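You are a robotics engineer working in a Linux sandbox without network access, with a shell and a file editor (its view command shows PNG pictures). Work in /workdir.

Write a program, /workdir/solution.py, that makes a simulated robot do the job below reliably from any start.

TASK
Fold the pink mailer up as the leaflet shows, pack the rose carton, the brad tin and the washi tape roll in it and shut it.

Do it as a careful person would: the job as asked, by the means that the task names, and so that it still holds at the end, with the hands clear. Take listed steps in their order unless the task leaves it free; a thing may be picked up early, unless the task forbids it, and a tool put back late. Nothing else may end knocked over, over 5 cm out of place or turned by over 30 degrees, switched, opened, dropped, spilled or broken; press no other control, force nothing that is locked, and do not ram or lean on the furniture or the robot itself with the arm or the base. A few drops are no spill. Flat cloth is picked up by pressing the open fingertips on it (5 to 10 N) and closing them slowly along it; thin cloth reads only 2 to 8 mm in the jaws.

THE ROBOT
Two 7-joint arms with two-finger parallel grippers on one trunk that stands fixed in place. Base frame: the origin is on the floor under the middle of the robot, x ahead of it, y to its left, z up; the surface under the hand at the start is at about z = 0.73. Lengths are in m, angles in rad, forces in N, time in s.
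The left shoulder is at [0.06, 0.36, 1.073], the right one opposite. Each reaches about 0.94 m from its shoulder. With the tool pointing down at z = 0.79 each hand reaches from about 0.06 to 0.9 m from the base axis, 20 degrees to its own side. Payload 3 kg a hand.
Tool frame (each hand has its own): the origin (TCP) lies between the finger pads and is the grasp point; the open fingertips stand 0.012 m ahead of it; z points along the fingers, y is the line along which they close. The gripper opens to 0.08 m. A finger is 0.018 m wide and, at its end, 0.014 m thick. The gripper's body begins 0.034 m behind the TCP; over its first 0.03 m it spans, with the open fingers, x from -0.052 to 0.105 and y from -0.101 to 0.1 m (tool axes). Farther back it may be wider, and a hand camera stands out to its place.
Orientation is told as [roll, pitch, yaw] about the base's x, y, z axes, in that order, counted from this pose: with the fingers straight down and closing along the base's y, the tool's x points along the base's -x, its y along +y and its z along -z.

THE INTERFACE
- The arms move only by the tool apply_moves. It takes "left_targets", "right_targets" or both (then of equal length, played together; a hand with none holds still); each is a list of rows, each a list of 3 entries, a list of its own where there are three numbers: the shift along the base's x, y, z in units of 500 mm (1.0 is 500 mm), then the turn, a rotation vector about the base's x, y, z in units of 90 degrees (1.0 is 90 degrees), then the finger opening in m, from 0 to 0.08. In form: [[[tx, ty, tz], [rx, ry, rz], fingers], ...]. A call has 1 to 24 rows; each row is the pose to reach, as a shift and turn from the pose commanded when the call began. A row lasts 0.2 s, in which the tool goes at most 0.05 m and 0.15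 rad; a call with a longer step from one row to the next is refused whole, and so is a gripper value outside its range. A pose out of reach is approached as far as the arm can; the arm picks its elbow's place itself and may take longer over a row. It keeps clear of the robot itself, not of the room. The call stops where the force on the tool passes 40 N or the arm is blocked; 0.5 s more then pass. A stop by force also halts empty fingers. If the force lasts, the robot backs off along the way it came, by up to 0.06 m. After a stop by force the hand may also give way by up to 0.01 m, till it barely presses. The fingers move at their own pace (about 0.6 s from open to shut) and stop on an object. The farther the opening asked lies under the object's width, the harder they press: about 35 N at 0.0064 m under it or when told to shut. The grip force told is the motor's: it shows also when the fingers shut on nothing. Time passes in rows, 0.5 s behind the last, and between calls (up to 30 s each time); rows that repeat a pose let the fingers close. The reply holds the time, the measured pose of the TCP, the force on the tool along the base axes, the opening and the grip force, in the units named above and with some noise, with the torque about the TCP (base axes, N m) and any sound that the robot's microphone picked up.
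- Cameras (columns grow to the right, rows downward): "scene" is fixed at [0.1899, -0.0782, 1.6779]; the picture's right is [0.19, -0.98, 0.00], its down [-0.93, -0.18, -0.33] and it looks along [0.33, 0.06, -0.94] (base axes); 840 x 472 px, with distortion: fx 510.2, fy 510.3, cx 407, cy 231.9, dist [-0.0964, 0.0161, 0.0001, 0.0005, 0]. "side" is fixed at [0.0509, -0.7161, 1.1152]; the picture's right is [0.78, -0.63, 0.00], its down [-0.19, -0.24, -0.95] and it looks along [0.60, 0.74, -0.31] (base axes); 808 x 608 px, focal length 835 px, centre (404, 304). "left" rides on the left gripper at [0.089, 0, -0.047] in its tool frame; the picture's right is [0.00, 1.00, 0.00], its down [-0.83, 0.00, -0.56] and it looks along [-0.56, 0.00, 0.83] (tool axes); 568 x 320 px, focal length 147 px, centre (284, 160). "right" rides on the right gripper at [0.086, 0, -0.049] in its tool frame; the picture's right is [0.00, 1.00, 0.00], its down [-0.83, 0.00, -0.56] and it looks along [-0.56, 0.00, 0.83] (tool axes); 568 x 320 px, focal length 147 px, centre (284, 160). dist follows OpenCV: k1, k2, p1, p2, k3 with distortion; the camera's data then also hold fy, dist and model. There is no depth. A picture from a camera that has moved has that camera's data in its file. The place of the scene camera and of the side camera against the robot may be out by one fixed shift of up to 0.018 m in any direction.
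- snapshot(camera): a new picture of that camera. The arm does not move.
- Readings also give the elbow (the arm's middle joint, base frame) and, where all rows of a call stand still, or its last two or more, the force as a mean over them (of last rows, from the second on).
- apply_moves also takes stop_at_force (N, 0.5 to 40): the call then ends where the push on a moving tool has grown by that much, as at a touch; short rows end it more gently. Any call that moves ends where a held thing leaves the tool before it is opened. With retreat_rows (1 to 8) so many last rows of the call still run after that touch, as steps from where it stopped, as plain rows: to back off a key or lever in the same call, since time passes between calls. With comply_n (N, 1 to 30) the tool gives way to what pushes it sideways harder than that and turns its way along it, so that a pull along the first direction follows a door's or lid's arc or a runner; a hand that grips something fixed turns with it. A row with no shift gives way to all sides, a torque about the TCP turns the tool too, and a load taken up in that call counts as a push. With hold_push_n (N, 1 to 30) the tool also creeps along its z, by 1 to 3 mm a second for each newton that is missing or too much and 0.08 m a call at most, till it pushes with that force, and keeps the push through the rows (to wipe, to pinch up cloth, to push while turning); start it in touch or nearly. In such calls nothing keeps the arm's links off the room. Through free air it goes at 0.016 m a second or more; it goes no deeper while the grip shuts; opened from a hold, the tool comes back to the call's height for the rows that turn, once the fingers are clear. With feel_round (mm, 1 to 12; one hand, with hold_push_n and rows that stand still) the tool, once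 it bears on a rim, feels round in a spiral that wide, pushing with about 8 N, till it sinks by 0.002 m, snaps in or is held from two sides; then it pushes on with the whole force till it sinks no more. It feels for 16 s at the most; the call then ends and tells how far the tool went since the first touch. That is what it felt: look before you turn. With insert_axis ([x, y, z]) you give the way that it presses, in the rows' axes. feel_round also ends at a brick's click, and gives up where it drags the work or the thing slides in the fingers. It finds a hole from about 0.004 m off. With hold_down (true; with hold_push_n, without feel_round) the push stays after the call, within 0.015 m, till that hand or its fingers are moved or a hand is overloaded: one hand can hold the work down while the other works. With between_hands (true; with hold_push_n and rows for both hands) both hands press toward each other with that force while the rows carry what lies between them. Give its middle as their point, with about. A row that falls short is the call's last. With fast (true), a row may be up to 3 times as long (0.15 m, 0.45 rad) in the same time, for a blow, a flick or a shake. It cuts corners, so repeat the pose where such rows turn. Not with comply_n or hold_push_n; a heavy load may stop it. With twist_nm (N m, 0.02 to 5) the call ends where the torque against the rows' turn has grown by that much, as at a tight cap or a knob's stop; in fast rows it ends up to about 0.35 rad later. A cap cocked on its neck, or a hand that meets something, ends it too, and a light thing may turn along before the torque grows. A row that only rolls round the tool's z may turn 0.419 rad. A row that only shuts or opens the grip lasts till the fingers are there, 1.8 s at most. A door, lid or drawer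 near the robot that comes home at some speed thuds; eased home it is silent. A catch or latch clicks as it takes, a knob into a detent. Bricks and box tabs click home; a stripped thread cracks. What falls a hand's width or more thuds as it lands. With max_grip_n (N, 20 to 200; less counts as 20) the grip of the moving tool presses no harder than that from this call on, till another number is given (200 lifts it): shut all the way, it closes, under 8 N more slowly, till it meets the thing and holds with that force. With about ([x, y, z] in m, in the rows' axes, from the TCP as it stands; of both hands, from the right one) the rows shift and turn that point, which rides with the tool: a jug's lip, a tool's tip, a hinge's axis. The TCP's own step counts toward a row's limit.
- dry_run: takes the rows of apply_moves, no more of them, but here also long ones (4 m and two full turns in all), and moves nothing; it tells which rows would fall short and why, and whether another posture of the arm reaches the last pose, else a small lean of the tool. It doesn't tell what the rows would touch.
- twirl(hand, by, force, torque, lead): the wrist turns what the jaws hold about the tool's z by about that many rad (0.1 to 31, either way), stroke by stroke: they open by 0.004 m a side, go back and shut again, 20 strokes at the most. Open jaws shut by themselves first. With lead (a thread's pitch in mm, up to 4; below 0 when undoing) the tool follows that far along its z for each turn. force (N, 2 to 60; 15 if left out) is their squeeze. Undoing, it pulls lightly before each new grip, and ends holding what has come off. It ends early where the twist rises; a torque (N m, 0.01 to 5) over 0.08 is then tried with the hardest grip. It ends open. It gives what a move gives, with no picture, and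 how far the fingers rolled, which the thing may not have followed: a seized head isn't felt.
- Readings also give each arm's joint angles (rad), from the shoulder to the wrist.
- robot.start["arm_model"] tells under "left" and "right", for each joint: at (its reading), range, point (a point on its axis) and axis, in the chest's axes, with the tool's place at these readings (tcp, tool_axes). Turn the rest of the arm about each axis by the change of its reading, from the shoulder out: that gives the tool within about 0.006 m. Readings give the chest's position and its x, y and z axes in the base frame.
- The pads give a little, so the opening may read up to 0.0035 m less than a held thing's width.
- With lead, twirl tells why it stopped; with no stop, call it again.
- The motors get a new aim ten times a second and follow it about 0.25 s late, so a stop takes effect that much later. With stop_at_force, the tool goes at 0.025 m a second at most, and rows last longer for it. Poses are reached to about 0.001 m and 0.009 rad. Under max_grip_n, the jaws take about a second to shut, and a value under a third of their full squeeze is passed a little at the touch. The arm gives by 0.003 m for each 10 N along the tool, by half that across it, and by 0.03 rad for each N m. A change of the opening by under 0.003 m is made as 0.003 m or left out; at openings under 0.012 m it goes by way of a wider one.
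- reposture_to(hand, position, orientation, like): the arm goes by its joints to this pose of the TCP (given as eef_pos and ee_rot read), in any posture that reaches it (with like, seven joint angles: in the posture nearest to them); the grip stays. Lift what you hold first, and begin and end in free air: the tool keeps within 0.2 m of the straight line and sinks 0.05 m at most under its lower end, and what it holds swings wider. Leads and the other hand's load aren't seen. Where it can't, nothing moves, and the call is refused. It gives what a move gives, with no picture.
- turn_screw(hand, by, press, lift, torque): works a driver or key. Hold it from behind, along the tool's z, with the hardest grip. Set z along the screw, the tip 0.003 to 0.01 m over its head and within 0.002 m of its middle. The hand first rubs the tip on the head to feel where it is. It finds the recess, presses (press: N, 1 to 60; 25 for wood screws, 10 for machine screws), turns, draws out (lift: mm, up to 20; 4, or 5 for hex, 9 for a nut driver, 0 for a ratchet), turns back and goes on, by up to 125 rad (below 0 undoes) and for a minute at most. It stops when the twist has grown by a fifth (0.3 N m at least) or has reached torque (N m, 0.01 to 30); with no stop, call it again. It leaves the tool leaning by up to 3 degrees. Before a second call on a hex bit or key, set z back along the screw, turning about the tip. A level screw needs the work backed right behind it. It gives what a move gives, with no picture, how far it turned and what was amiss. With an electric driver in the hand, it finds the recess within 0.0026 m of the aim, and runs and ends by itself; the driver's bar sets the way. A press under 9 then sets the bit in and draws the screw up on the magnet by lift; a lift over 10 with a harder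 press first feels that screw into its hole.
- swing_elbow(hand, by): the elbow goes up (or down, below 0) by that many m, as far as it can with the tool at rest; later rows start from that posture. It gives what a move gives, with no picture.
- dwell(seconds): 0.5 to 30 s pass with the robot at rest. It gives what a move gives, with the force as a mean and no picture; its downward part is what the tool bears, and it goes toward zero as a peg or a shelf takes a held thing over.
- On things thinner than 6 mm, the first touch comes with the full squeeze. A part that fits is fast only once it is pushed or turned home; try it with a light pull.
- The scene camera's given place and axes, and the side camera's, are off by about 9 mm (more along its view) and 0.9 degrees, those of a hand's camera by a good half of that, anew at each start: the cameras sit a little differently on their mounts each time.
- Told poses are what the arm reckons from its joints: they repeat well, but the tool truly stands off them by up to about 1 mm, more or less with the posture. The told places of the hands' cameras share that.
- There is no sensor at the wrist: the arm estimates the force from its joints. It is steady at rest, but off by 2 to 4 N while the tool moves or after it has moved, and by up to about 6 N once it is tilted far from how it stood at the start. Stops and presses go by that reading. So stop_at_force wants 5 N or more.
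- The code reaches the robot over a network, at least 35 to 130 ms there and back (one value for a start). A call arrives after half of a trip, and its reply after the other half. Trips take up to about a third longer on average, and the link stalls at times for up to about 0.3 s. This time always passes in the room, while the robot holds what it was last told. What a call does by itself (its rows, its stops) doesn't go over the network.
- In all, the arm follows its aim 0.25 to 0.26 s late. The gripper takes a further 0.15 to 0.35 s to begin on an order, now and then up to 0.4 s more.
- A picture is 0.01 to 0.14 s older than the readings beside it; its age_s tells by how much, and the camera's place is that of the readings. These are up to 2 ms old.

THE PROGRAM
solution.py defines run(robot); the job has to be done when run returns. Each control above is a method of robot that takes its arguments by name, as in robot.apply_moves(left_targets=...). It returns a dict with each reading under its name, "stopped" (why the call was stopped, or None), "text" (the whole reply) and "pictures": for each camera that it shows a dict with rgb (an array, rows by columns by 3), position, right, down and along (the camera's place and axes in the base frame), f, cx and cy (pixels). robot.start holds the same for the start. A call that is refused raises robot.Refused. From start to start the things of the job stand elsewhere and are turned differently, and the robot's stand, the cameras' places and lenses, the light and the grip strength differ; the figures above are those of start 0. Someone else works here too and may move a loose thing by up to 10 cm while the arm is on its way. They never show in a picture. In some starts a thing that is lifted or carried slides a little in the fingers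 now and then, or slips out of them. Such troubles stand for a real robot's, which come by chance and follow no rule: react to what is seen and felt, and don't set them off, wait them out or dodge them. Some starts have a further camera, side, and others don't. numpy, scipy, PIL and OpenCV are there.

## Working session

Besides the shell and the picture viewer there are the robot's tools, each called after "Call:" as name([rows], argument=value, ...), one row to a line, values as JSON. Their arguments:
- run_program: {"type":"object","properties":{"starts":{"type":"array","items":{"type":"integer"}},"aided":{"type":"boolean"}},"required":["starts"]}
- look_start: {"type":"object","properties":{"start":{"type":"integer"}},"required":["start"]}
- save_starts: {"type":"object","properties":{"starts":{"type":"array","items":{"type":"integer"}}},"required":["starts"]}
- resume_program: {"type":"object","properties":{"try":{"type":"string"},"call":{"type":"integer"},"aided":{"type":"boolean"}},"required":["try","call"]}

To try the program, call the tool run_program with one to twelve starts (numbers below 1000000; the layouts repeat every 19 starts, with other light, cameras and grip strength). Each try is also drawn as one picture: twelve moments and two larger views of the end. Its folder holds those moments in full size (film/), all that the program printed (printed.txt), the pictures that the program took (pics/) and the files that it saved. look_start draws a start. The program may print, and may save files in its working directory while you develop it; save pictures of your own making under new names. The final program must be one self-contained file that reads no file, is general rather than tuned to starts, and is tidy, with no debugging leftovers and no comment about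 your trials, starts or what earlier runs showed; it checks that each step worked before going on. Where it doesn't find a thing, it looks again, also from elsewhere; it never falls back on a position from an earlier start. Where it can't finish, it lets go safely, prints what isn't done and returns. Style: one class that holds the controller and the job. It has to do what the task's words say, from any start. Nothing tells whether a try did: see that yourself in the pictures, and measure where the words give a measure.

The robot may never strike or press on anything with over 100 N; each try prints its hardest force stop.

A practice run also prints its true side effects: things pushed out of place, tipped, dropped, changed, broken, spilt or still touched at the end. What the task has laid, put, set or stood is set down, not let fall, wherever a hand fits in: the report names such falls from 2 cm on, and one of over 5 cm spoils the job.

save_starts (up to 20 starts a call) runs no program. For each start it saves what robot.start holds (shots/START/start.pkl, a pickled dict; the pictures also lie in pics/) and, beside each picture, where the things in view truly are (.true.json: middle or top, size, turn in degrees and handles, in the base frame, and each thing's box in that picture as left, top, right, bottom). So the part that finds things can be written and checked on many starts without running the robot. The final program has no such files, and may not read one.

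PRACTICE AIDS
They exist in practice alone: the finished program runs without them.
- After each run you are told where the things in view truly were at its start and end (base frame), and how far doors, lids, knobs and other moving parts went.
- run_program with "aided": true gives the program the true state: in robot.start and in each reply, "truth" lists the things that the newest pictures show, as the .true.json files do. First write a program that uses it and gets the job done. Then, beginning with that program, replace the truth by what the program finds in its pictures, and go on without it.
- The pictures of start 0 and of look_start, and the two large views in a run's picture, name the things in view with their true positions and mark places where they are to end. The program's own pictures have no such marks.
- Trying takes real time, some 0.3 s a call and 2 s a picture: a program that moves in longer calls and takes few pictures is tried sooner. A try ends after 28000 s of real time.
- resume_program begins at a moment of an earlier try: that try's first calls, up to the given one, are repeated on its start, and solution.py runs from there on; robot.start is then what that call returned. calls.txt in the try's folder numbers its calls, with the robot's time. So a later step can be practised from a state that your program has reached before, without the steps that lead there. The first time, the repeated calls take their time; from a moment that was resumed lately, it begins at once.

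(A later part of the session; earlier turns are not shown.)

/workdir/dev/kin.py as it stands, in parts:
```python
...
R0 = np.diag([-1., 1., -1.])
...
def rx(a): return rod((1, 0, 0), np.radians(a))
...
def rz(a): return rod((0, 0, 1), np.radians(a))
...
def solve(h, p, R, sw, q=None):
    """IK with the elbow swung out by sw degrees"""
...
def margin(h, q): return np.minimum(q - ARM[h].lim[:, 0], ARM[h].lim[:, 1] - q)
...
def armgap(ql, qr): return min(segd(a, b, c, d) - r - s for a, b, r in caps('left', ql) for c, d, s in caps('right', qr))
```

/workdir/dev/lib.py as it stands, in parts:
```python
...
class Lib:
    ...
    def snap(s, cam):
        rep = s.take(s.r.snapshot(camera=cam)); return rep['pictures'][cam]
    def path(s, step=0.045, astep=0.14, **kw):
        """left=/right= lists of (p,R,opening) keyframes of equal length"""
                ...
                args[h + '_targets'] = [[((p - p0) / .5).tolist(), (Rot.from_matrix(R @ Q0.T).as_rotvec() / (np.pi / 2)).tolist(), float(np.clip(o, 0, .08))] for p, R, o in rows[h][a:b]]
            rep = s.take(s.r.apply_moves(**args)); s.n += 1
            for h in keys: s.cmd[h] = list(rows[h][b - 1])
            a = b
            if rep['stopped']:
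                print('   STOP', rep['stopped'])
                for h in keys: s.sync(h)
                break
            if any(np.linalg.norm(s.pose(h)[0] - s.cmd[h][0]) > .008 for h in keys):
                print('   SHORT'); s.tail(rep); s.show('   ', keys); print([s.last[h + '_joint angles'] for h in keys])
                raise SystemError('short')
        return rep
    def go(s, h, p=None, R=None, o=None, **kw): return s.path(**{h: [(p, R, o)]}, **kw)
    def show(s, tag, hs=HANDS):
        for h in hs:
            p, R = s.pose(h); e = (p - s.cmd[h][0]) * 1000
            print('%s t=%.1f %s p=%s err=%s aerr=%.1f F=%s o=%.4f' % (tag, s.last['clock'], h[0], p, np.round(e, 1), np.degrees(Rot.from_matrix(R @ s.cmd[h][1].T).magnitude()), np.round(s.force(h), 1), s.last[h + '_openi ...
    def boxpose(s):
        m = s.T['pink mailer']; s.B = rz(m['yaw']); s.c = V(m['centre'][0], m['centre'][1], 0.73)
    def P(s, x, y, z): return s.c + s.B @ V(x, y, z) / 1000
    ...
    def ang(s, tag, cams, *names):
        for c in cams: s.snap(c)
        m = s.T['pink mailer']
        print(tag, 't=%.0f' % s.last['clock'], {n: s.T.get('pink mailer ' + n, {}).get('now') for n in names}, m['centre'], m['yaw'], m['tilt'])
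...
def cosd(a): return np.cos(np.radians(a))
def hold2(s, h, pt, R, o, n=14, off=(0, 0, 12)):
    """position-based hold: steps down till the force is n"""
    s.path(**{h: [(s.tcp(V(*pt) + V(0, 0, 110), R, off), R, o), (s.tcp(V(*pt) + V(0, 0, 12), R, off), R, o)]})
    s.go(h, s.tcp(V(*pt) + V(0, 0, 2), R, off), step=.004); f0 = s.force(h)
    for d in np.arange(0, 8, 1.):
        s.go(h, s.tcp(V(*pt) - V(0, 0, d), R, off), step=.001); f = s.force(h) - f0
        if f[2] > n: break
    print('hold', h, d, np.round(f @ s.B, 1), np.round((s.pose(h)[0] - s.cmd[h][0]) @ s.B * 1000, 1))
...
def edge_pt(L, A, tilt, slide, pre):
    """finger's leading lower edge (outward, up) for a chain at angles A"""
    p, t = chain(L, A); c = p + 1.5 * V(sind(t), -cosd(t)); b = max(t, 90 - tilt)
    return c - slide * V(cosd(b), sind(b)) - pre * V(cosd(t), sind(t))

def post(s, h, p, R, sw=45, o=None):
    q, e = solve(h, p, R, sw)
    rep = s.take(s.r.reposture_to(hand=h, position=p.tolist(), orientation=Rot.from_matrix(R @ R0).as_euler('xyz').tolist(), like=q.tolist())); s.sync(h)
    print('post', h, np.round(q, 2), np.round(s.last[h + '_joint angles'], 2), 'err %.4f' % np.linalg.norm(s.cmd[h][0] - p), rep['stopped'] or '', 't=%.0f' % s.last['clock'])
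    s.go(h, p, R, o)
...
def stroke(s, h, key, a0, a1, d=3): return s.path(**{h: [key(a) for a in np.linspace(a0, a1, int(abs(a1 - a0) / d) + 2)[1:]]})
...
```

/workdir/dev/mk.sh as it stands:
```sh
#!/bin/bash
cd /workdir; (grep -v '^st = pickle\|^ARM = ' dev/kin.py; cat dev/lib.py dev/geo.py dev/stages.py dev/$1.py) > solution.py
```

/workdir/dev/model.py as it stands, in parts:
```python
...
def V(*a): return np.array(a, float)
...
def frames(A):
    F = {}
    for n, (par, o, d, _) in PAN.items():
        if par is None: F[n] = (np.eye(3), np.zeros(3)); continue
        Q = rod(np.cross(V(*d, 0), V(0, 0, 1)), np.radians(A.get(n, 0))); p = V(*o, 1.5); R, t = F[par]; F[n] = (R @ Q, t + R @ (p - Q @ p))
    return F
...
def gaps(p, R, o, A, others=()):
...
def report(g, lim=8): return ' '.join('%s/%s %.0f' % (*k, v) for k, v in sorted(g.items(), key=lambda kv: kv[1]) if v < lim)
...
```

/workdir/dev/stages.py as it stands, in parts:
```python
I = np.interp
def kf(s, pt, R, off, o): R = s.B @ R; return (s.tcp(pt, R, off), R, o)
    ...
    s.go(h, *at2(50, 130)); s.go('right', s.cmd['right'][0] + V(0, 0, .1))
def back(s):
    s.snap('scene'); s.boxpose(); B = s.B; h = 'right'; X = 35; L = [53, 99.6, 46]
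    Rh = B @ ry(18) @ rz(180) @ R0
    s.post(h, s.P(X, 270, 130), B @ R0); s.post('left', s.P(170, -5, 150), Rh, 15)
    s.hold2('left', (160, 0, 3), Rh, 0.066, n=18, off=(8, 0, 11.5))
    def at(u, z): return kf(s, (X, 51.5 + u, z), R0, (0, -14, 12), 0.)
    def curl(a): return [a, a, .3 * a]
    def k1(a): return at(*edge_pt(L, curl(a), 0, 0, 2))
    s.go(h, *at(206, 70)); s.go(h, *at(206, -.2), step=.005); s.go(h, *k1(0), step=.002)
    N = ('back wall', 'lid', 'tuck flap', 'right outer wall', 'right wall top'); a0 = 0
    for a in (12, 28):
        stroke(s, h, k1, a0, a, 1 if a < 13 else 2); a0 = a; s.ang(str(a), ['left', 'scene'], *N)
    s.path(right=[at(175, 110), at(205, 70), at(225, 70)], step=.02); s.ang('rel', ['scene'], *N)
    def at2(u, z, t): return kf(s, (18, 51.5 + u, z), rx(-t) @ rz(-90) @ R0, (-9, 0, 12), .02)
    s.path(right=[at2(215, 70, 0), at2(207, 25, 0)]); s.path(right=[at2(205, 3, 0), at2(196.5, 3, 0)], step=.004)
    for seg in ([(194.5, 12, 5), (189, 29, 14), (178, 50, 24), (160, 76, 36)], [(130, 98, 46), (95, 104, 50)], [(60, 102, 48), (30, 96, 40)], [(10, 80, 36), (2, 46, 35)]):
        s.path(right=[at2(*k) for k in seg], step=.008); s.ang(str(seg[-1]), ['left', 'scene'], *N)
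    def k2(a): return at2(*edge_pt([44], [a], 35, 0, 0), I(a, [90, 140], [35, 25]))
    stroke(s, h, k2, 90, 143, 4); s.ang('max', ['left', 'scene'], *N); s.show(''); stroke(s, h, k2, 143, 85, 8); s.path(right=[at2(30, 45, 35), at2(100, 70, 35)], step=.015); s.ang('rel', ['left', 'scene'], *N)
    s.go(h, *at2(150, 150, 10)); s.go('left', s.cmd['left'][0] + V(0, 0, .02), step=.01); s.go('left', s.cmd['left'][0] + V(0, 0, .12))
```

```bash
cd /workdir; cat dev/kin.py; cat dev/geo.py; cat dev/model.py; cat dev/t2.py
```

```text
import numpy as np, pickle
from scipy.spatial.transform import Rotation as Rot
R0 = np.diag([-1., 1., -1.])
def rod(a, t):
    K = np.array([[0, -a[2], a[1]], [a[2], 0, -a[0]], [-a[1], a[0], 0]]); return np.eye(3) + np.sin(t) * K + (1 - np.cos(t)) * K @ K
def rx(a): return rod((1, 0, 0), np.radians(a))
def ry(a): return rod((0, 1, 0), np.radians(a))
def rz(a): return rod((0, 0, 1), np.radians(a))
class Arm:
    def __init__(s, m, chest=(0, 0, 1.0731)):
        s.at = np.array(m['at']); s.lim = np.array(m['range']); s.pt = np.array(m['point']) + chest; s.ax = np.array(m['axis']); s.ax /= np.linalg.norm(s.ax, axis=1)[:, None]
        s.tcp = np.array(m['tcp']) + chest; s.R = Rot.from_matrix(np.array(m['tool_axes']).T).as_matrix()
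    def fk(s, q):
        R = np.eye(3); t = np.zeros(3); P = []; A = []
        for i in range(7):
            P.append(R @ s.pt[i] + t); A.append(R @ s.ax[i]); Q = rod(s.ax[i], q[i] - s.at[i]); t = t + R @ (s.pt[i] - Q @ s.pt[i]); R = R @ Q
        return R @ s.tcp + t, R @ s.R, np.array(P), np.array(A)
    def ik(s, p, R, q, it=30, lock3=None):
        q = q.copy()
        for _ in range(it):
            c, Q, P, A = s.fk(q); e = np.r_[p - c, .3 * Rot.from_matrix(R @ Q.T).as_rotvec()]
            if np.linalg.norm(e) < 2e-4: break
            J = np.vstack([np.cross(A, c - P).T, .3 * A.T])
            if lock3 is not None: J[:, 2] = 0; q[2] = lock3
            d = J.T @ np.linalg.solve(J @ J.T + 1e-4 * np.eye(6), e); q += d * min(1, .4 / np.abs(d).max())
        return q, np.linalg.norm(e)
    def follow(s, q, p1, R1, n=8, **kw):
        p0, Q0, _, _ = s.fk(q); w = Rot.from_matrix(R1 @ Q0.T).as_rotvec()
        for k in range(1, n + 1): q, e = s.ik(p0 + (p1 - p0) * k / n, Rot.from_rotvec(w * k / n).as_matrix() @ Q0, q, **kw)
        return q, e
st = pickle.load(open('/workdir/shots/0/start.pkl', 'rb'))
ARM = {h: Arm(st['arm_model'][h]) for h in ('left', 'right')}
SH = {'left': np.array([.06, .36, 1.073]), 'right': np.array([.06, -.36, 1.073])}
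def swivel(h, q):
    c, R, P, A = ARM[h].fk(q); u = P[5] - SH[h]; u /= np.linalg.norm(u); up = np.array([0, 0, 1.]) - u * u[2]; up /= np.linalg.norm(up)
    out = np.cross(up, u) * (1 if h == 'left' else -1); e = P[3] - SH[h]
    return np.degrees(np.arctan2(e @ out, e @ up))
def solve(h, p, R, sw, q=None):
    """IK with the elbow swung out by sw degrees"""
    a = ARM[h]
    if q is None:
        q = np.array([.1, .4, -.0, 2.2, 0, .6, 0.]); c, Q, _, _ = a.fk(q); w = Rot.from_matrix(R @ Q.T).as_rotvec()
        s0 = swivel(h, q)
        for k in range(1, 9): q, e = solve(h, c + (p - c) * k / 8, Rot.from_rotvec(w * k / 8).as_matrix() @ Q, s0 + (sw - s0) * min(1, k / 4), q)
        q[6] = (q[6] + 3.93) % (2 * np.pi) - 3.93
        return q, e
    q = q.copy()
    for _ in range(25):
        c, Q, P, A = a.fk(q); s0 = swivel(h, q); e = np.r_[p - c, .3 * Rot.from_matrix(R @ Q.T).as_rotvec(), .003 * (sw - s0)]
        if np.linalg.norm(e) < 3e-4: break
        J = np.vstack([np.cross(A, c - P).T, .3 * A.T, [.003 * (swivel(h, q + 1e-4 * np.eye(7)[i]) - s0) / 1e-4 if i < 4 else 0 for i in range(7)]])
        d = J.T @ np.linalg.solve(J @ J.T + 1e-4 * np.eye(7), e); q += d * min(1, .3 / np.abs(d).max())
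    return q, np.linalg.norm(e)
def margin(h, q): return np.minimum(q - ARM[h].lim[:, 0], ARM[h].lim[:, 1] - q)
def segd(a, b, c, d):
    t = np.linspace(0, 1, 12)[:, None]; P = a + (b - a) * t; u = d - c; s = np.clip((P - c) @ u / (u @ u + 1e-12), 0, 1)[:, None]; return np.linalg.norm(P - c - s * u, axis=1).min()
def caps(h, q):
    c, R, P, A = ARM[h].fk(np.array(q)); sg = -1 if h == 'left' else 1; W = P[5]; n = A[5] * sg; f = A[4] * sg; z = R[:, 2]; J = c - .208 * z
    return [(W + .085 * n, W + .06 * n - .22 * f, .05), (W, W + .04 * n, .055), (J - .02 * z, J + .07 * z, .05), (W, J, .05), (W - .22 * f, P[3], .065)]
def armgap(ql, qr): return min(segd(a, b, c, d) - r - s for a, b, r in caps('left', ql) for c, d, s in caps('right', qr))
def mir(P, sx=1, sy=1): return [(x * sx, y * sy) for x, y in P]
EAR = [(80, 53.5), (125, 54), (125, 87.5), (102, 102.5), (80, 102.5)]
WING = [(72, 108), (85, 112), (97, 120), (107, 132), (114, 150), (114, 182), (72, 198)]
PAN = {'base': (None, None, None, [(-83.2, -51.5), (83.2, -51.5), (83.2, 51.5), (-83.2, 51.5)]),
       'front': ('base', (0, -51.5), (0, -1), [(-80, -51.5), (-80, -104), (80, -104), (80, -51.5)]),
       'back': ('base', (0, 51.5), (0, 1), [(-80, 51.5), (-80, 104.4), (80, 104.4), (80, 51.5)]),
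       'lid': ('back', (0, 104.4), (0, 1), [(-72, 104.4), (-72, 204), (72, 204), (72, 104.4)]),
       'tuck': ('lid', (0, 204), (0, 1), [(-69, 204), (-69, 232), (-63, 245), (-50, 250), (50, 250), (63, 245), (69, 232), (69, 204)])}
for n, g in (('L', -1), ('R', 1)):
    PAN['fear' + n] = ('front', (80 * g, 0), (g, 0), mir(EAR, g, -1)); PAN['bear' + n] = ('back', (80 * g, 0), (g, 0), mir(EAR, g))
    PAN['wing' + n] = ('lid', (72 * g, 0), (g, 0), mir(WING, g))
    PAN['outer' + n] = ('base', (83.2 * g, 0), (g, 0), mir([(83.2, -50), (136.2, -50), (136.2, 50), (83.2, 50)], g))
    PAN['top' + n] = ('outer' + n, (136.2 * g, 0), (g, 0), mir([(136.2, -49), (143, -48), (143, 48), (136.2, 49)], g))
    PAN['inner' + n] = ('top' + n, (143 * g, 0), (g, 0), mir([(143, -47.5), (194, -45.5), (194, -8), (197, -8), (197, 8), (194, 8), (194, 45.5), (143, 47.5)], g))
def frames(A):
    F = {}
    for n, (par, o, d, _) in PAN.items():
        if par is None: F[n] = (np.eye(3), np.zeros(3)); continue
        Q = rod(np.cross(V(*d, 0), V(0, 0, 1)), np.radians(A.get(n, 0))); p = V(*o, 1.5); R, t = F[par]; F[n] = (R @ Q, t + R @ (p - Q @ p))
    return F
import numpy as np, cv2, sys
sys.path.insert(0, '/workdir/dev')
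from kin import rod, rx, ry, rz, R0
def V(*a): return np.array(a, float)
def mir(P, sx=1, sy=1): return [(x * sx, y * sy) for x, y in P]
EAR = [(80, 53.5), (125, 54), (125, 87.5), (102, 102.5), (80, 102.5)]
WING = [(72, 108), (85, 112), (97, 120), (107, 132), (114, 150), (114, 182), (72, 198)]
PAN = {'base': (None, None, None, [(-83.2, -51.5), (83.2, -51.5), (83.2, 51.5), (-83.2, 51.5)]),
       'front': ('base', (0, -51.5), (0, -1), [(-80, -51.5), (-80, -104), (80, -104), (80, -51.5)]),
       'back': ('base', (0, 51.5), (0, 1), [(-80, 51.5), (-80, 104.4), (80, 104.4), (80, 51.5)]),
       'lid': ('back', (0, 104.4), (0, 1), [(-72, 104.4), (-72, 204), (72, 204), (72, 104.4)]),
       'tuck': ('lid', (0, 204), (0, 1), [(-69, 204), (-69, 232), (-63, 245), (-50, 250), (50, 250), (63, 245), (69, 232), (69, 204)])}
for n, g in (('L', -1), ('R', 1)):
    PAN['fear' + n] = ('front', (80 * g, 0), (g, 0), mir(EAR, g, -1)); PAN['bear' + n] = ('back', (80 * g, 0), (g, 0), mir(EAR, g))
    PAN['wing' + n] = ('lid', (72 * g, 0), (g, 0), mir(WING, g))
    PAN['outer' + n] = ('base', (83.2 * g, 0), (g, 0), mir([(83.2, -50), (136.2, -50), (136.2, 50), (83.2, 50)], g))
    PAN['top' + n] = ('outer' + n, (136.2 * g, 0), (g, 0), mir([(136.2, -49), (143, -48), (143, 48), (136.2, 49)], g))
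    PAN['inner' + n] = ('top' + n, (143 * g, 0), (g, 0), mir([(143, -47.5), (194, -45.5), (194, -8), (197, -8), (197, 8), (194, 8), (194, 45.5), (143, 47.5)], g))
def frames(A):
    F = {}
    for n, (par, o, d, _) in PAN.items():
        if par is None: F[n] = (np.eye(3), np.zeros(3)); continue
        Q = rod(np.cross(V(*d, 0), V(0, 0, 1)), np.radians(A.get(n, 0))); p = V(*o, 1.5); R, t = F[par]; F[n] = (R @ Q, t + R @ (p - Q @ p))
    return F
def samples(poly, d=3.):
    P = np.array(poly, float); out = []
    for a, b in zip(P, np.roll(P, -1, 0)): n = int(np.linalg.norm(b - a) / 1.5) + 1; out += [a + (b - a) * k / n for k in range(n)]
    c = P.astype(np.float32)
    out += [(x, y) for x in np.arange(P[:, 0].min(), P[:, 0].max(), d) for y in np.arange(P[:, 1].min(), P[:, 1].max(), d) if cv2.pointPolygonTest(c, (float(x), float(y)), False) > 0]
    return np.c_[np.array(out), np.full(len(out), 1.5)]
SAM = {n: samples(p[3]) for n, p in PAN.items()}
def cloud(A): return {n: SAM[n] @ R.T + t for n, (R, t) in frames(A).items()}
def parts(o):
    """boxes in the tool frame, mm"""
    P = {'body': ((-20, -101, -54), (20, 101, -34)), 'body2': ((-32, -103, -100), (32, 103, -50)), 'block': ((-56, -20, -108), (-30, 20, -56)),
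         'cam': ((78, -18, -75), (112, 18, -39)), 'brk': ((30, -12, -90), (85, 12, -56)), 'wrist': ((-45, -45, -260), (45, 45, -100))}
    for n, g in (('+', 1), ('-', -1)):
        for k, (t, z0, z1, w) in enumerate(((14, -6, 12, 9), (20, -16, -6, 9.5), (26, -34, -16, 10.5))):
            y = sorted((g * o / 2, g * (o / 2 + t))); P['f' + n + str(k)] = ((-w, y[0], z0), (w, y[1], z1))
    return {n: (V(*a), V(*b)) for n, (a, b) in P.items()}
def sdf(P, a, b): q = np.abs(P - (a + b) / 2) - (b - a) / 2; return np.linalg.norm(np.maximum(q, 0), axis=1) + np.minimum(q.max(1), 0)
def corners(a, b, n=2): g = [np.linspace(a[i], b[i], n) for i in range(3)]; return np.stack(np.meshgrid(*g), -1).reshape(-1, 3)
def gaps(p, R, o, A, others=()):
    out = {}; C = cloud(A) if isinstance(A, dict) and 'base' not in A else A; H = parts(o)
    for n, P in C.items():
        Q = (P - p) @ R
        for m, (a, b) in H.items(): k = (m[:2] if m[0] == 'f' else m, n); out[k] = min(out.get(k, 1e9), sdf(Q, a, b).min() - 1.5)
    for m, (a, b) in H.items():
        k = (m[:2] if m[0] == 'f' else m, 'table'); out[k] = min(out.get(k, 1e9), (corners(a, b) @ R.T + p)[:, 2].min())
    for p2, R2, o2 in others:
        Q = (np.vstack([corners(a, b, 8) for a, b in parts(o2).values()]) @ R2.T + p2 - p) @ R
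        for m, (a, b) in H.items(): k = (m[:2] if m[0] == 'f' else m, 'hand'); out[k] = min(out.get(k, 1e9), sdf(Q, a, b).min())
    return out
def report(g, lim=8): return ' '.join('%s/%s %.0f' % (*k, v) for k, v in sorted(g.items(), key=lambda kv: kv[1]) if v < lim)
def draw(items, fn, sc=1.3):
    """items: list of (A, [(p,R,o)...]); three views each"""
    rows = []
    for A, hands in items:
        row = []
        for ax in ((0, 1), (0, 2), (1, 2)):
            im = np.full((int(300 * sc), int(400 * sc), 3), 255, np.uint8); c = V(200, 150 if ax == (0, 1) else 280)
            px = lambda P: np.round((P[:, ax] * [1, -1] + c) * sc).astype(np.int32)
            for n, (R, t) in frames(A).items(): P = np.c_[np.array(PAN[n][3]), np.full(len(PAN[n][3]), 1.5)] @ R.T + t; cv2.polylines(im, [px(P)], True, (80, 80, 220), 1, cv2.LINE_AA)
            for p, R, o in hands:
                for m, (a, b) in parts(o).items(): cv2.polylines(im, [cv2.convexHull(px(corners(a, b) @ R.T + p))], True, (0, 0, 0) if m[0] == 'f' else (150, 150, 150), 1, cv2.LINE_AA)
            row.append(im)
        rows.append(np.hstack(row))
    cv2.imwrite(fn, np.vstack(rows))
from model import *
sind=lambda a:np.sin(np.radians(a)); cosd=lambda a:np.cos(np.radians(a))
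# back ear, right side (X>0). hand: wide axis Y, camera outward (+X): R = rz(180)@R0 -> tool x=+X, tool y=-Y ; far finger (+Y) is tool y<0
def key(e,w):
    r=np.interp(e,[0,60,135],[36,33,30]); h=np.interp(e,[0,60,135],[26,26,30])
    Rf,t=frames({'back':w,'bearR':e})['bearR']; c=Rf@V(80+r,51.5+h,0)+t
    psi=np.interp(e,[0,15,75,135],[0,0,75,85]); tilt=np.interp(e,[0,30,75,100,135],[30,28,10,8,12]); o=np.interp(e,[0,75,110],[60,60,20])
    R=rz(-psi)@ry(tilt)@rz(180)@R0
    n=Rf@V(0,0,1); nl=n@R
    # support point of the far finger's tip in direction n
    a,b=parts(o)['f-0']; s=np.where(nl>0,b,a); s[2]=12; s[0]=9*np.clip(nl[0]*4,-1,1)
    return c-R@s,R,o
items=[]
for e in (0,15,30,45,60,75,90,105,120,135):
    w=np.interp(e,[0,20,60,90,135],[74,80,80,74,64]); k=key(e,w); A={'front':74,'back':w,'bearR':e}
    print(e,np.round(k[0]),report(gaps(*k,A),10))
    if e in (0,45,135): items.append((A,[k]))
draw(items,'/workdir/v/a.png',.9)
```

```bash
cd /workdir; sed -i 's/s.cmd\[h\]\[0\]) > .008 for h in keys/s.cmd[h][0]) > .014 for h in keys/' dev/lib.py; dev/mk.sh e9; tail -5 runs/017_start13/calls.txt; tail -12 runs/018_start13/printed.txt
```

```text
75 107.1 s snapshot
76 107.2 s snapshot
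77 108.7 s apply_moves
78 109.9 s apply_moves
79 111.1 s apply_moves
  File "solution.py", line 221, in back
    s.hold2('left', (160, 0, 3), Rh, 0.066, n=18, off=(8, 0, 11.5))
    ~~~~~~~^^^^^^^^^^^^^^^^^^^^^^^^^^^^^^^^^^^^^^^^^^^^^^^^^^^^^^^^
  File "solution.py", line 157, in hold2
    s.go(h, s.tcp(V(*pt) - V(0, 0, d), R, off), step=.001); f = s.force(h) - f0
    ~~~~^^^^^^^^^^^^^^^^^^^^^^^^^^^^^^^^^^^^^^^^^^^^^^^^^^
  File "solution.py", line 125, in go
    def go(s, h, p=None, R=None, o=None, **kw): return s.path(**{h: [(p, R, o)]}, **kw)
                                                       ~~~~~~^^^^^^^^^^^^^^^^^^^^^^^^^^
  File "solution.py", line 123, in path
    raise SystemError('short')
SystemError: short
```

Call:
resume_program(try="017_start13", call=30, aided=true)

```text
start 13: the program ran to its end; ended at 113 s after 53 calls; force stops 0; side effects: none; picture: runs/019_start13/film.png
truly, at the start (base frame, m): pink mailer middle [0.475, -0.059, 0.731], turned -173.0 degrees; rose carton middle [0.489, 0.405, 0.746], turned -5.0 degrees; pink mailer inside top [0.476, -0.063, 0.733], turned -173.0 degrees; brad tin middle [0.471, 0.317, 0.746], turned -11.0 degrees; washi tape roll middle [0.454, 0.229, 0.746], turned -11.0 degrees; small project board middle [0.471, 0.317, 0.733], turned -11.0 degrees; pink mailer right outer wall middle [0.366, -0.072, 0.731], turned to -0.0 degrees (shut 90.0, open 0.0); pink mailer right front ear middle [0.365, 0.005, 0.731], turned to -0.0 degrees (shut 90.0, open 0.0); pink mailer right wall top middle [0.336, -0.076, 0.731], turned to -0.0 degrees (shut 90.0, open 0.0); pink mailer front wall middle [0.466, 0.018, 0.731], turned to 0.0 degrees (shut 90.0, open 0.0); pink mailer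 right back ear middle [0.383, -0.147, 0.731], turned to 0.0 degrees (shut 90.0, open 0.0); pink mailer right inner wall middle [0.307, -0.079, 0.731], turned to -0.0 degrees (shut 90.0, open 0.0); pink mailer back wall middle [0.484, -0.137, 0.731], turned to -0.0 degrees (shut 90.0, open 0.0); pink mailer left outer wall middle [0.584, -0.046, 0.731], turned to -0.0 degrees (shut 90.0, open 0.0); pink mailer left front ear middle [0.568, 0.029, 0.731], turned to -0.0 degrees (shut 90.0, open 0.0); pink mailer right lid wing middle [0.403, -0.224, 0.731], turned to 0.0 degrees (shut 90.0, open 0.0)
truly, at the end (base frame, m): pink mailer middle [0.475, -0.058, 0.732], turned -172.0 degrees; rose carton middle [0.489, 0.405, 0.746], turned -5.0 degrees; pink mailer inside top [0.475, -0.062, 0.733], turned -172.0 degrees; brad tin middle [0.471, 0.317, 0.746], turned -11.0 degrees; washi tape roll middle [0.454, 0.229, 0.746], turned -11.0 degrees; pink mailer tuck flap middle [0.486, -0.139, 0.868], turned to -1.0 degrees (shut 90.0, open 0.0); pink mailer right lid wing middle [0.397, -0.163, 0.797], turned to -1.3 degrees (shut 90.0, open 0.0); pink mailer right inner wall middle [0.307, -0.081, 0.731], turned to 0.2 degrees (shut 90.0, open 0.0); pink mailer right wall top middle [0.336, -0.077, 0.732], turned to -0.3 degrees (shut 90.0, open 0.0); pink mailer right front ear middle [0.365, -0.006, 0.752], turned to -1.0 degrees (shut 90.0, open 0.0); pink mailer lid middle [0.487, -0.151, 0.796], turned to 83.1 degrees (shut 90.0, open 0.0); pink mailer right outer wall middle [0.366, -0.073, 0.732], turned to 0.0 degrees (shut 90.0, open 0.0); pink mailer right back ear middle [0.384, -0.146, 0.739], turned to 1.1 degrees (shut 90.0, open 0.0); pink mailer left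 lid wing middle [0.578, -0.139, 0.797], turned to -1.3 degrees (shut 90.0, open 0.0); pink mailer back wall middle [0.485, -0.134, 0.739], turned to 16.9 degrees (shut 90.0, open 0.0); pink mailer front wall middle [0.466, 0.008, 0.753], turned to 54.8 degrees (shut 90.0, open 0.0)
truly, parts that move: pink mailer right outer wall turns from 90 (shut) to 0 (open) degrees: -0 at the start, -1.4 to 1.1 on the way, 0 at the end; pink mailer right front ear turns from 90 (shut) to 0 (open) degrees: -0 at the start, -1 to -0 on the way, -1 at the end; pink mailer right wall top turns from 90 (shut) to 0 (open) degrees: -0 at the start, -0.3 to 0.5 on the way, -0.3 at the end; pink mailer front wall turns from 90 (shut) to 0 (open) degrees: 0 at the start, 0 to 71.2 on the way, 54.8 at the end; pink mailer right back ear turns from 90 (shut) to 0 (open) degrees: 0 at the start, 0 to 1.2 on the way, 1.1 at the end; pink mailer right inner wall turns from 90 (shut) to 0 (open) degrees: -0 at the start, -0 to 0.9 on the way, 0.2 at the end; pink mailer back wall turns from 90 (shut) to 0 (open) degrees: -0 at the start, -1.4 to 53.1 on the way, 16.9 at the end; pink mailer left outer wall turns from 90 (shut) to 0 (open) degrees: -0 at the start, -0 to -0 on the way, 0 at the end
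post right [-1.53  0.79  1.45  2.58 -1.17  0.88 -2.41] [-1.53  0.78  1.45  2.59 -1.16  0.86 -2.41] err 0.0006  t=53
post left [ 0.11  0.32  0.97  2.39 -0.98  0.68  1.98] [ 0.12  0.32  0.97  2.4  -0.98  0.68  1.98] err 0.0006  t=58
hold left 7.0 [ 2.8 -5.4 20.4] [0.3 0.7 8.1]
12 t=79 {'back wall': 10.8, 'lid': 12.7, 'tuck flap': 4.1, 'right outer wall': 0.2, 'right wall top': -0.2} [0.475, -0.059, 0.732] -173.0 0
28 t=82 {'back wall': -1.4, 'lid': 5.0, 'tuck flap': 0.6, 'right outer wall': -1.4, 'right wall top': 0.5} [0.475, -0.059, 0.733] -173.0 0
rel t=84 {'back wall': -1.4, 'lid': 5.0, 'tuck flap': 0.6, 'right outer wall': -1.3, 'right wall top': 0.5} [0.475, -0.059, 0.733] -173.0 0
(160, 76, 36) t=93 {'back wall': 7.1, 'lid': 25.9, 'tuck flap': 5.0, 'right outer wall': 0.0, 'right wall top': -0.3} [0.475, -0.058, 0.731] -172.0 0
(95, 104, 50) t=96 {'back wall': 13.6, 'lid': 49.6, 'tuck flap': 0.9, 'right outer wall': 1.1, 'right wall top': -0.2} [0.475, -0.058, 0.733] -172.0 1
(30, 96, 40) t=99 {'back wall': 8.1, 'lid': 96.0, 'tuck flap': 0.9, 'right outer wall': 0.0, 'right wall top': -0.3} [0.475, -0.058, 0.731] -172.0 0
(2, 46, 35) t=101 {'back wall': 0.0, 'lid': 138.4, 'tuck flap': 0.9, 'right outer wall': 0.0, 'right wall top': -0.3} [0.475, -0.058, 0.732] -172.0 0
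max t=105 {'back wall': 53.1, 'lid': 143.3, 'tuck flap': -12.7, 'right outer wall': 0.0, 'right wall top': -0.3} [0.475, -0.057, 0.731] -172.0 0
 t=104.8 l p=[ 0.3204 -0.0797  0.7475] err=[ 0.2 -0.7  8.1] aerr=0.6 F=[-0.3  4.5 19.3] o=0.0660
 t=104.8 r p=[ 0.4609 -0.0925  0.7763] err=[ 0.  -0.  10.1] aerr=0.2 F=[-7.2 -5.8 29.7] o=0.0199
rel t=109 {'back wall': 16.9, 'lid': 83.1, 'tuck flap': -1.0, 'right outer wall': 0.0, 'right wall top': -0.3} [0.475, -0.057, 0.732] -172.0 0
```

View /workdir/runs/019_start13/film.png

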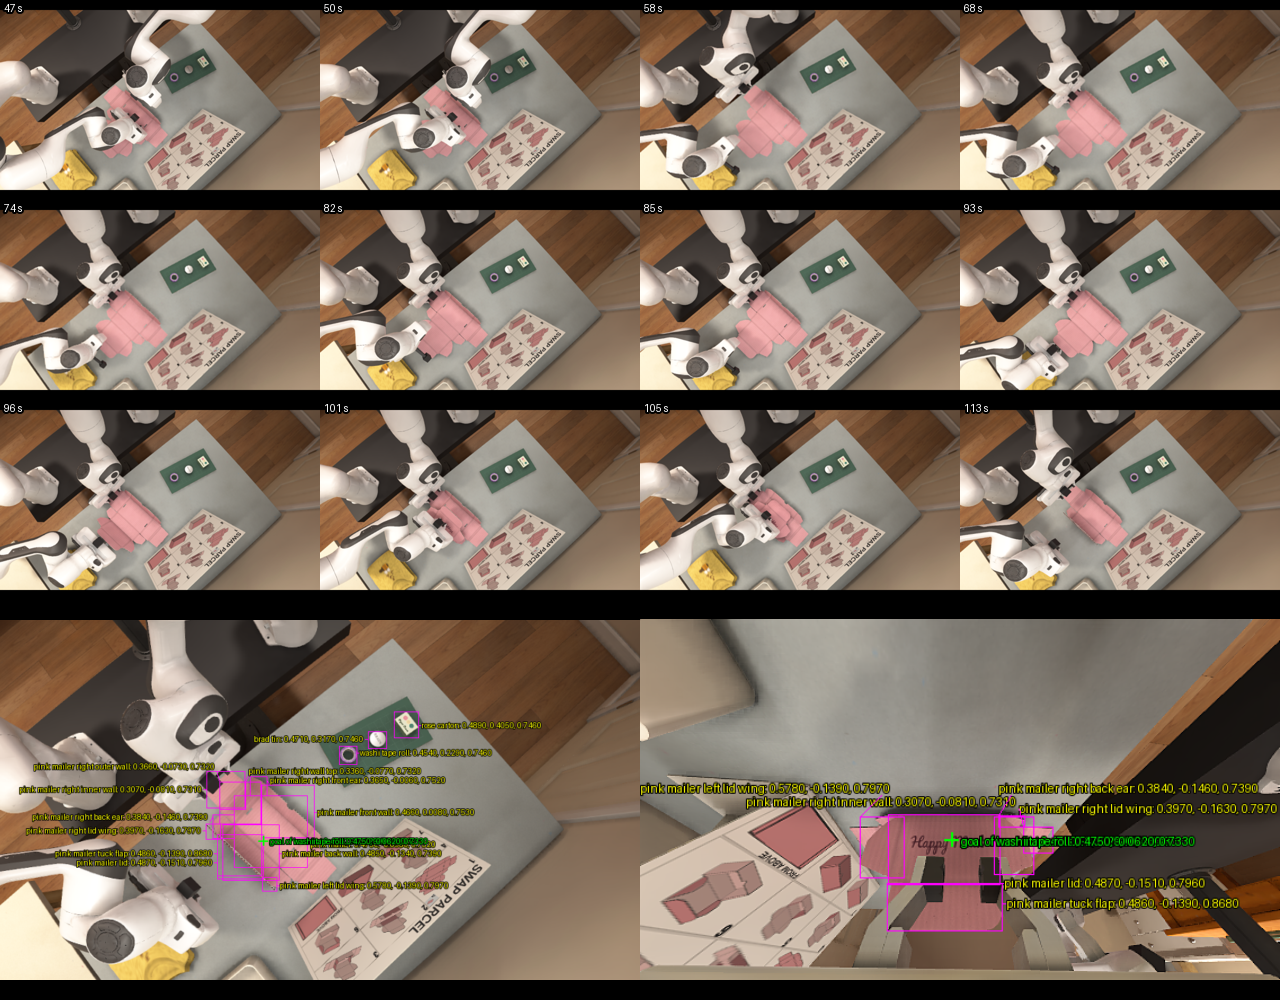

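```bash
cd /workdir
cat > dev/t4.py <<'E'
from model import *
from kin import *
sind=lambda a:np.sin(np.radians(a)); cosd=lambda a:np.cos(np.radians(a))
def pinch(a,l,g=1,gam=35,cam=1):
    Rf,t=frames({'back':a,'lid':l})['lid']; p=Rf@V(98*g,170,1.5)+t
    z=-V(g*sind(gam),cosd(gam),0); x=cam*V(g*cosd(gam),-sind(gam),0); return p,Rf@np.c_[x,np.cross(z,x),z],3
Rh=rx(17)@rz(90)@R0; H=(V(-25,-29,3)-Rh@V(8,0,11.5),Rh,80)
seq=[(28,19),(45,15),(70,10),(90,-5),(120,-38),(143,-63)]
for a,l in seq:
    A={'front':71,'back':a,'lid':l}; k=pinch(a,l)
    print(a,l,'W',report({k:v for k,v in gaps(*k,A,[H]).items() if k[0][0]!='f'},20),'| H',report({k:v for k,v in gaps(*H,A).items() if k[1] not in('base','table')},10))
for c in ((.42,-.05),(.5,-.05),(.58,-.05)):
  B=rz(-180); C=V(*c,.73)
  qh,_=solve('left',C+B@H[0]/1000,B@H[1],45)
  for g in (1,-1):
    for sw in (20,45):
      out=[]
      for a,l in (seq[0],seq[2],seq[-1]):
        p,R,_=pinch(a,l,g); q,e=solve('right',C+B@p/1000,B@R,sw); m=margin('right',q); out.append('j%d %.2f q6=%.2f gap %.2f'%(m.argmin()+1,m.min(),q[5],armgap(qh,q)))
      print(c,g,sw,out)
E
cd dev; python3 t4.py
```

```text
28 19 W body/wingR 13 body/table 17 block/tuck 19 | H body2/front 2 f+/outerL 3 body2/fearL 4 body2/fearR 4 brk/front 8 body/fearL 10 body/front 10
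45 15 W body/wingR 13 block/tuck 19 | H body2/front 2 f+/outerL 3 body2/fearL 4 body2/fearR 4 brk/front 8 body/fearL 10 body/front 10
70 10 W body/wingR 13 block/tuck 19 | H body2/front 2 f+/outerL 3 body2/fearL 4 body2/fearR 4 brk/front 8 body/fearL 10 body/front 10
90 -5 W body/wingR 13 block/tuck 19 | H body2/front 2 f+/outerL 3 body2/fearL 4 body2/fearR 4 brk/front 8 body/fearL 10 body/front 10
120 -38 W body/wingR 13 block/tuck 19 | H body2/front 2 f+/outerL 3 body2/fearL 4 body2/fearR 4 brk/front 8 body/fearL 10 body/front 10
143 -63 W body/wingR 13 block/tuck 19 | H body2/front 2 f+/outerL 3 body2/fearL 4 body2/fearR 4 block/lid 5 brk/front 8 body/fearL 10 body/front 10
(0.42, -0.05) 1 20 ['j6 -1.01 q6=-1.59 gap 0.25', 'j7 0.02 q6=0.61 gap 0.17', 'j7 0.08 q6=0.68 gap 0.13']
(0.42, -0.05) 1 45 ['j5 -0.57 q6=0.63 gap 0.25', 'j7 -0.26 q6=0.95 gap 0.17', 'j7 -0.15 q6=1.03 gap 0.13']
(0.42, -0.05) -1 20 ['j7 0.13 q6=1.16 gap 0.22', 'j7 0.84 q6=1.20 gap 0.13', 'j7 0.89 q6=1.17 gap 0.08']
(0.42, -0.05) -1 45 ['j7 0.46 q6=1.11 gap 0.22', 'j2 0.79 q6=1.27 gap 0.14', 'j2 0.74 q6=1.23 gap 0.09']
(0.5, -0.05) 1 20 ['j6 -0.68 q6=-1.26 gap 0.25', 'j7 -0.08 q6=0.52 gap 0.16', 'j7 -0.04 q6=0.58 gap 0.11']
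(0.5, -0.05) 1 45 ['j5 -0.52 q6=0.48 gap 0.25', 'j7 -0.16 q6=0.84 gap 0.16', 'j7 -0.26 q6=0.92 gap 0.11']
(0.5, -0.05) -1 20 ['j7 0.19 q6=1.32 gap 0.22', 'j7 0.82 q6=1.37 gap 0.12', 'j2 0.85 q6=1.36 gap 0.08']
(0.5, -0.05) -1 45 ['j7 0.46 q6=1.28 gap 0.22', 'j2 0.69 q6=1.44 gap 0.14', 'j2 0.63 q6=1.41 gap 0.09']
(0.58, -0.05) 1 20 ['j6 -0.43 q6=-1.01 gap 0.25', 'j7 -0.20 q6=0.42 gap 0.13', 'j7 -0.18 q6=0.49 gap 0.08']
(0.58, -0.05) 1 45 ['j5 -0.50 q6=0.35 gap 0.25', 'j7 -0.03 q6=0.75 gap 0.13', 'j7 -0.11 q6=0.82 gap 0.08']
(0.58, -0.05) -1 20 ['j7 0.25 q6=1.54 gap 0.22', 'j2 0.67 q6=1.62 gap 0.12', 'j2 0.54 q6=1.66 gap 0.08']
(0.58, -0.05) -1 45 ['j7 0.45 q6=1.51 gap 0.22', 'j2 0.52 q6=1.67 gap 0.13', 'j2 0.42 q6=1.69 gap 0.08']
```

```bash
cd /workdir; python3 - <<'E'
s=open('dev/stages.py').read()
s=s[:s.index('def back(s):')]
s+='''def back(s):
    s.snap('scene'); s.boxpose(); B = s.B; h = 'right'; X = 20; L = [53, 99.6, 46]
    Rh = B @ rx(17) @ rz(90) @ R0
    s.post(h, s.P(X, 270, 130), B @ R0); s.post('left', s.P(25, -60, 150), Rh, 45)
    s.hold2('left', (25, -27, 3), Rh, 0.08, n=18, off=(8, 0, 11.5))
    def at(u, z): return kf(s, (X, 51.5 + u, z), R0, (0, -14, 12), 0.)
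    def k1(a): return at(*edge_pt(L, [a, 1.15 * a, .35 * a], 0, 0, 2))
    s.go(h, *at(206, 70)); s.go(h, *at(206, -.2), step=.005); s.go(h, *k1(0), step=.002)
    N = ('back wall', 'lid', 'tuck flap', 'front wall'); a0 = 0
    for a in (12, 20, 28):
        stroke(s, h, k1, a0, a, 1 if a < 13 else 2); a0 = a; s.ang(str(a), ['scene'], *N)
    s.path(right=[at(125, 175), at(190, 140), at(225, 70)], step=.02); s.ang('rel', ['scene'], *N)
    def at2(u, z, t): return kf(s, (X, 51.5 + u, z), rx(-t) @ rz(-90) @ R0, (-9, 0, 12), .02)
    def k2(a):
        l = I(a, [0, 10, 20, 40, 70], [6, 16, 25, 38, 54]); t = I(a, [0, 12], [0, 28])
        return at2(*edge_pt(L, [a, l, .25 * l], t, I(a, [0, 20], [14, 16]), I(a, [0, 10, 25], [2, 1, 0])), t)
    s.path(right=[at2(215, 70, 0), at2(207, 25, 0)]); s.path(right=[at2(205, 2, 0), at2(196.5, 2, 0)], step=.004); a0 = 0
    for a in (12, 35, 65):
        stroke(s, h, k2, a0, a, 1 if a < 13 else 2); a0 = a; s.ang(str(a), ['scene'], *N)
    s.path(right=[at2(40, 182, 28), at2(110, 150, 28), at2(170, 110, 28), at2(190, 170, 20)], step=.03); s.ang('rel', ['scene'], *N)
    a0, l0 = [s.T['pink mailer ' + n]['now'] for n in N[:2]]
    def pinch(a, l, o, back=0, gam=35):
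        Rf, t = frames({'back': a, 'lid': l})['lid']; z = -V(-sind(gam), cosd(gam), 0); x = V(-cosd(gam), -sind(gam), 0)
        return (s.P(*(Rf @ (V(-98, 170, 1.5) - back * z) + t)), B @ Rf @ np.c_[x, np.cross(z, x), z], o)
    p, R, _ = pinch(a0, l0 + 8, .08, 90); s.post(h, p + V(0, 0, .02), R, 45, .08)
    s.path(right=[pinch(a0, l0 + 5, .08, 50), pinch(a0, l0 + 3, .08)], step=.02); s.snap('right')
    s.path(right=[pinch(a0, l0 + 3, 0.)] * 4); s.show('pinched'); s.ang('pinch', ['scene'], *N)
    def k3(a): return pinch(a, I(a, [a0, 70, 90, 143], [l0 + 3, 10, -5, -60]), 0.)
    for a in (70, 110, 143):
        stroke(s, h, k3, a0 if a == 70 else a1, a, 4); a1 = a; s.ang(str(a), ['scene', 'right'], *N); s.show('')
    stroke(s, h, lambda a: pinch(a, I(a, [76, 143], [-20, -60]), 0.), 143, 76, 5)
    s.path(right=[pinch(76, -20, .07)] * 3 + [pinch(76, -20, .07, 90)]); s.ang('rel', ['scene', 'right'], *N)
    s.go('left', s.cmd['left'][0] + V(0, 0, .02), step=.01); s.go('left', s.cmd['left'][0] + V(0, 0, .12))
'''
open('dev/stages.py','w').write(s)
E
dev/mk.sh e9
```

```text
(no output)
```

Call:
resume_program(try="017_start13", call=30, aided=true)

```text
start 13: the program ran to its end; ended at 128 s after 60 calls; force stops 1, the hardest at 40 N; side effects: none; picture: runs/020_start13/film.png
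truly, at the start (base frame, m): pink mailer middle [0.475, -0.059, 0.731], turned -173.0 degrees; rose carton middle [0.489, 0.405, 0.746], turned -5.0 degrees; pink mailer inside top [0.476, -0.063, 0.733], turned -173.0 degrees; brad tin middle [0.471, 0.317, 0.746], turned -11.0 degrees; washi tape roll middle [0.454, 0.229, 0.746], turned -11.0 degrees; small project board middle [0.471, 0.317, 0.733], turned -11.0 degrees; pink mailer right outer wall middle [0.366, -0.072, 0.731], turned to -0.0 degrees (shut 90.0, open 0.0); pink mailer right front ear middle [0.365, 0.005, 0.731], turned to -0.0 degrees (shut 90.0, open 0.0); pink mailer right wall top middle [0.336, -0.076, 0.731], turned to -0.0 degrees (shut 90.0, open 0.0); pink mailer front wall middle [0.466, 0.018, 0.731], turned to 0.0 degrees (shut 90.0, open 0.0); pink mailer right back ear middle [0.383, -0.147, 0.731], turned to 0.0 degrees (shut 90.0, open 0.0); pink mailer right inner wall middle [0.307, -0.079, 0.731], turned to -0.0 degrees (shut 90.0, open 0.0); pink mailer back wall middle [0.484, -0.137, 0.731], turned to -0.0 degrees (shut 90.0, open 0.0); pink mailer left outer wall middle [0.584, -0.046, 0.731], turned to -0.0 degrees (shut 90.0, open 0.0); pink mailer left front ear middle [0.568, 0.029, 0.731], turned to -0.0 degrees (shut 90.0, open 0.0); pink mailer right lid wing middle [0.403, -0.224, 0.731], turned to 0.0 degrees (shut 90.0, open 0.0)
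truly, at the end (base frame, m): pink mailer middle [0.474, -0.024, 0.731], turned -177.0 degrees; rose carton middle [0.489, 0.405, 0.746], turned -5.0 degrees; pink mailer inside top [0.474, -0.028, 0.733], turned -177.0 degrees; brad tin middle [0.471, 0.317, 0.746], turned -11.0 degrees; washi tape roll middle [0.454, 0.229, 0.746], turned -11.0 degrees; pink mailer left lid wing middle [0.572, -0.146, 0.801], turned to 1.4 degrees (shut 90.0, open 0.0); pink mailer lid middle [0.481, -0.151, 0.801], turned to 12.3 degrees (shut 90.0, open 0.0); pink mailer back wall middle [0.478, -0.097, 0.747], turned to 36.5 degrees (shut 90.0, open 0.0); pink mailer front wall middle [0.471, 0.036, 0.756], turned to 70.9 degrees (shut 90.0, open 0.0); pink mailer right lid wing middle [0.39, -0.156, 0.801], turned to -0.0 degrees (shut 90.0, open 0.0); pink mailer tuck flap middle [0.483, -0.198, 0.856], turned to 1.3 degrees (shut 90.0, open 0.0); pink mailer right back ear middle [0.376, -0.101, 0.746], turned to 0.0 degrees (shut 90.0, open 0.0); pink mailer right front ear middle [0.369, 0.031, 0.755], turned to -1.0 degrees (shut 90.0, open 0.0); pink mailer right outer wall middle [0.364, -0.03, 0.732], turned to 0.9 degrees (shut 90.0, open 0.0); pink mailer left back ear middle [0.58, -0.09, 0.746], turned to 0.0 degrees (shut 90.0, open 0.0); pink mailer right wall top middle [0.334, -0.031, 0.732], turned to -0.0 degrees (shut 90.0, open 0.0)
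truly, parts that move: pink mailer right outer wall turns from 90 (shut) to 0 (open) degrees: -0 at the start, -0 to 2.1 on the way, 0.9 at the end; pink mailer right front ear turns from 90 (shut) to 0 (open) degrees: -0 at the start, -1 to -0 on the way, -1 at the end; pink mailer right wall top turns from 90 (shut) to 0 (open) degrees: -0 at the start, -0 to -0 on the way, -0 at the end; pink mailer front wall turns from 90 (shut) to 0 (open) degrees: 0 at the start, 0 to 86.9 on the way, 70.9 at the end; pink mailer right back ear turns from 90 (shut) to 0 (open) degrees: 0 at the start, 0 to 0 on the way, 0 at the end; pink mailer right inner wall turns from 90 (shut) to 0 (open) degrees: -0 at the start, -0 to -0 on the way, -0 at the end; pink mailer back wall turns from 90 (shut) to 0 (open) degrees: -0 at the start, -0 to 82.7 on the way, 36.5 at the end; pink mailer left outer wall turns from 90 (shut) to 0 (open) degrees: -0 at the start, -0 to 0.2 on the way, 0.1 at the end

12 t=76 {'back wall': 11.0, 'lid': 14.1, 'tuck flap': 5.1, 'front wall': 71.1} [0.475, -0.06, 0.731] -173.0 0
20 t=78 {'back wall': -0.0, 'lid': 6.1, 'tuck flap': 0.5, 'front wall': 71.1} [0.475, -0.06, 0.731] -173.0 0
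28 t=80 {'back wall': -0.0, 'lid': 6.1, 'tuck flap': 0.5, 'front wall': 71.1} [0.476, -0.06, 0.731] -173.0 0
rel t=83 {'back wall': -0.0, 'lid': 6.1, 'tuck flap': 0.5, 'front wall': 71.1} [0.476, -0.06, 0.731] -173.0 0
12 t=92 {'back wall': 9.0, 'lid': 22.5, 'tuck flap': 2.5, 'front wall': 71.1} [0.476, -0.06, 0.731] -173.0 0
35 t=95 {'back wall': 38.1, 'lid': 31.7, 'tuck flap': 4.1, 'front wall': 71.1} [0.476, -0.06, 0.731] -173.0 0
65 t=99 {'back wall': 82.7, 'lid': 30.5, 'tuck flap': 3.2, 'front wall': 71.1} [0.476, -0.06, 0.731] -173.0 0
rel t=102 {'back wall': 36.3, 'lid': 30.5, 'tuck flap': 1.5, 'front wall': 71.1} [0.476, -0.06, 0.731] -173.0 0
post right [-0.43  1.02  0.98  1.35 -0.37  1.68 -2.79] [-0.42  1.01  0.97  1.35 -0.36  1.67 -2.8 ] err 0.0009  t=105
   STOP stopped in row 1 (left hand): the force on the tool passed its limit at 40 N (the readings are from after the stop); the commanded pose is now the measured one
pinched t=110.0 l p=[ 0.4477 -0.0407  0.7485] err=[ 0.3 -0.2  9.2] aerr=0.1 F=[0.  1.4 1.2] o=0.0797
pinched t=110.0 r p=[ 0.5867 -0.1646  0.8245] err=[0. 0. 0.] aerr=0.0 F=[ 0.  -0.6  2.2] o=0.0029
pinch t=110 {'back wall': 41.7, 'lid': 27.5, 'tuck flap': 1.4, 'front wall': 71.0} [0.477, -0.064, 0.731] -173.0 0
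70 t=112 {'back wall': 67.6, 'lid': 12.0, 'tuck flap': 1.4, 'front wall': 71.0} [0.476, -0.063, 0.733] -173.0 2
 t=112.5 l p=[ 0.4476 -0.0402  0.7492] err=[0.2 0.3 9.9] aerr=0.2 F=[0.1 2.9 2.3] o=0.0797
 t=112.5 r p=[ 0.5823 -0.1292  0.8454] err=[ 0.2 -0.8 -0.4] aerr=0.7 F=[ 2.3 -4.  -0.4] o=0.0029
110 t=116 {'back wall': 69.8, 'lid': 14.2, 'tuck flap': 1.3, 'front wall': 70.6} [0.464, -0.037, 0.733] -166.0 1
 t=115.5 l p=[ 0.4478 -0.0403  0.7495] err=[ 0.4  0.2 10.2] aerr=0.2 F=[1.6 1.4 3.3] o=0.0797
 t=115.5 r p=[ 0.5767 -0.0874  0.8453] err=[-0.4  0.3 -1.2] aerr=0.7 F=[ 1.1 -3.3 -0.4] o=0.0029
143 t=118 {'back wall': 47.8, 'lid': 36.4, 'tuck flap': 1.3, 'front wall': 86.9} [0.456, 0.0, 0.732] -164.0 0
 t=118.2 l p=[ 0.4474 -0.0404  0.7491] err=[-0.   0.1  9.8] aerr=0.2 F=[-0.2  2.8  1. ] o=0.0797
 t=118.2 r p=[ 0.5763 -0.0667  0.8319] err=[ 1.9 -1.5  3.5] aerr=0.7 F=[ 3.1 -7.2 11.8] o=0.0029
rel t=126 {'back wall': 36.5, 'lid': 12.3, 'tuck flap': 1.3, 'front wall': 70.9} [0.474, -0.024, 0.731] -177.0 0
```

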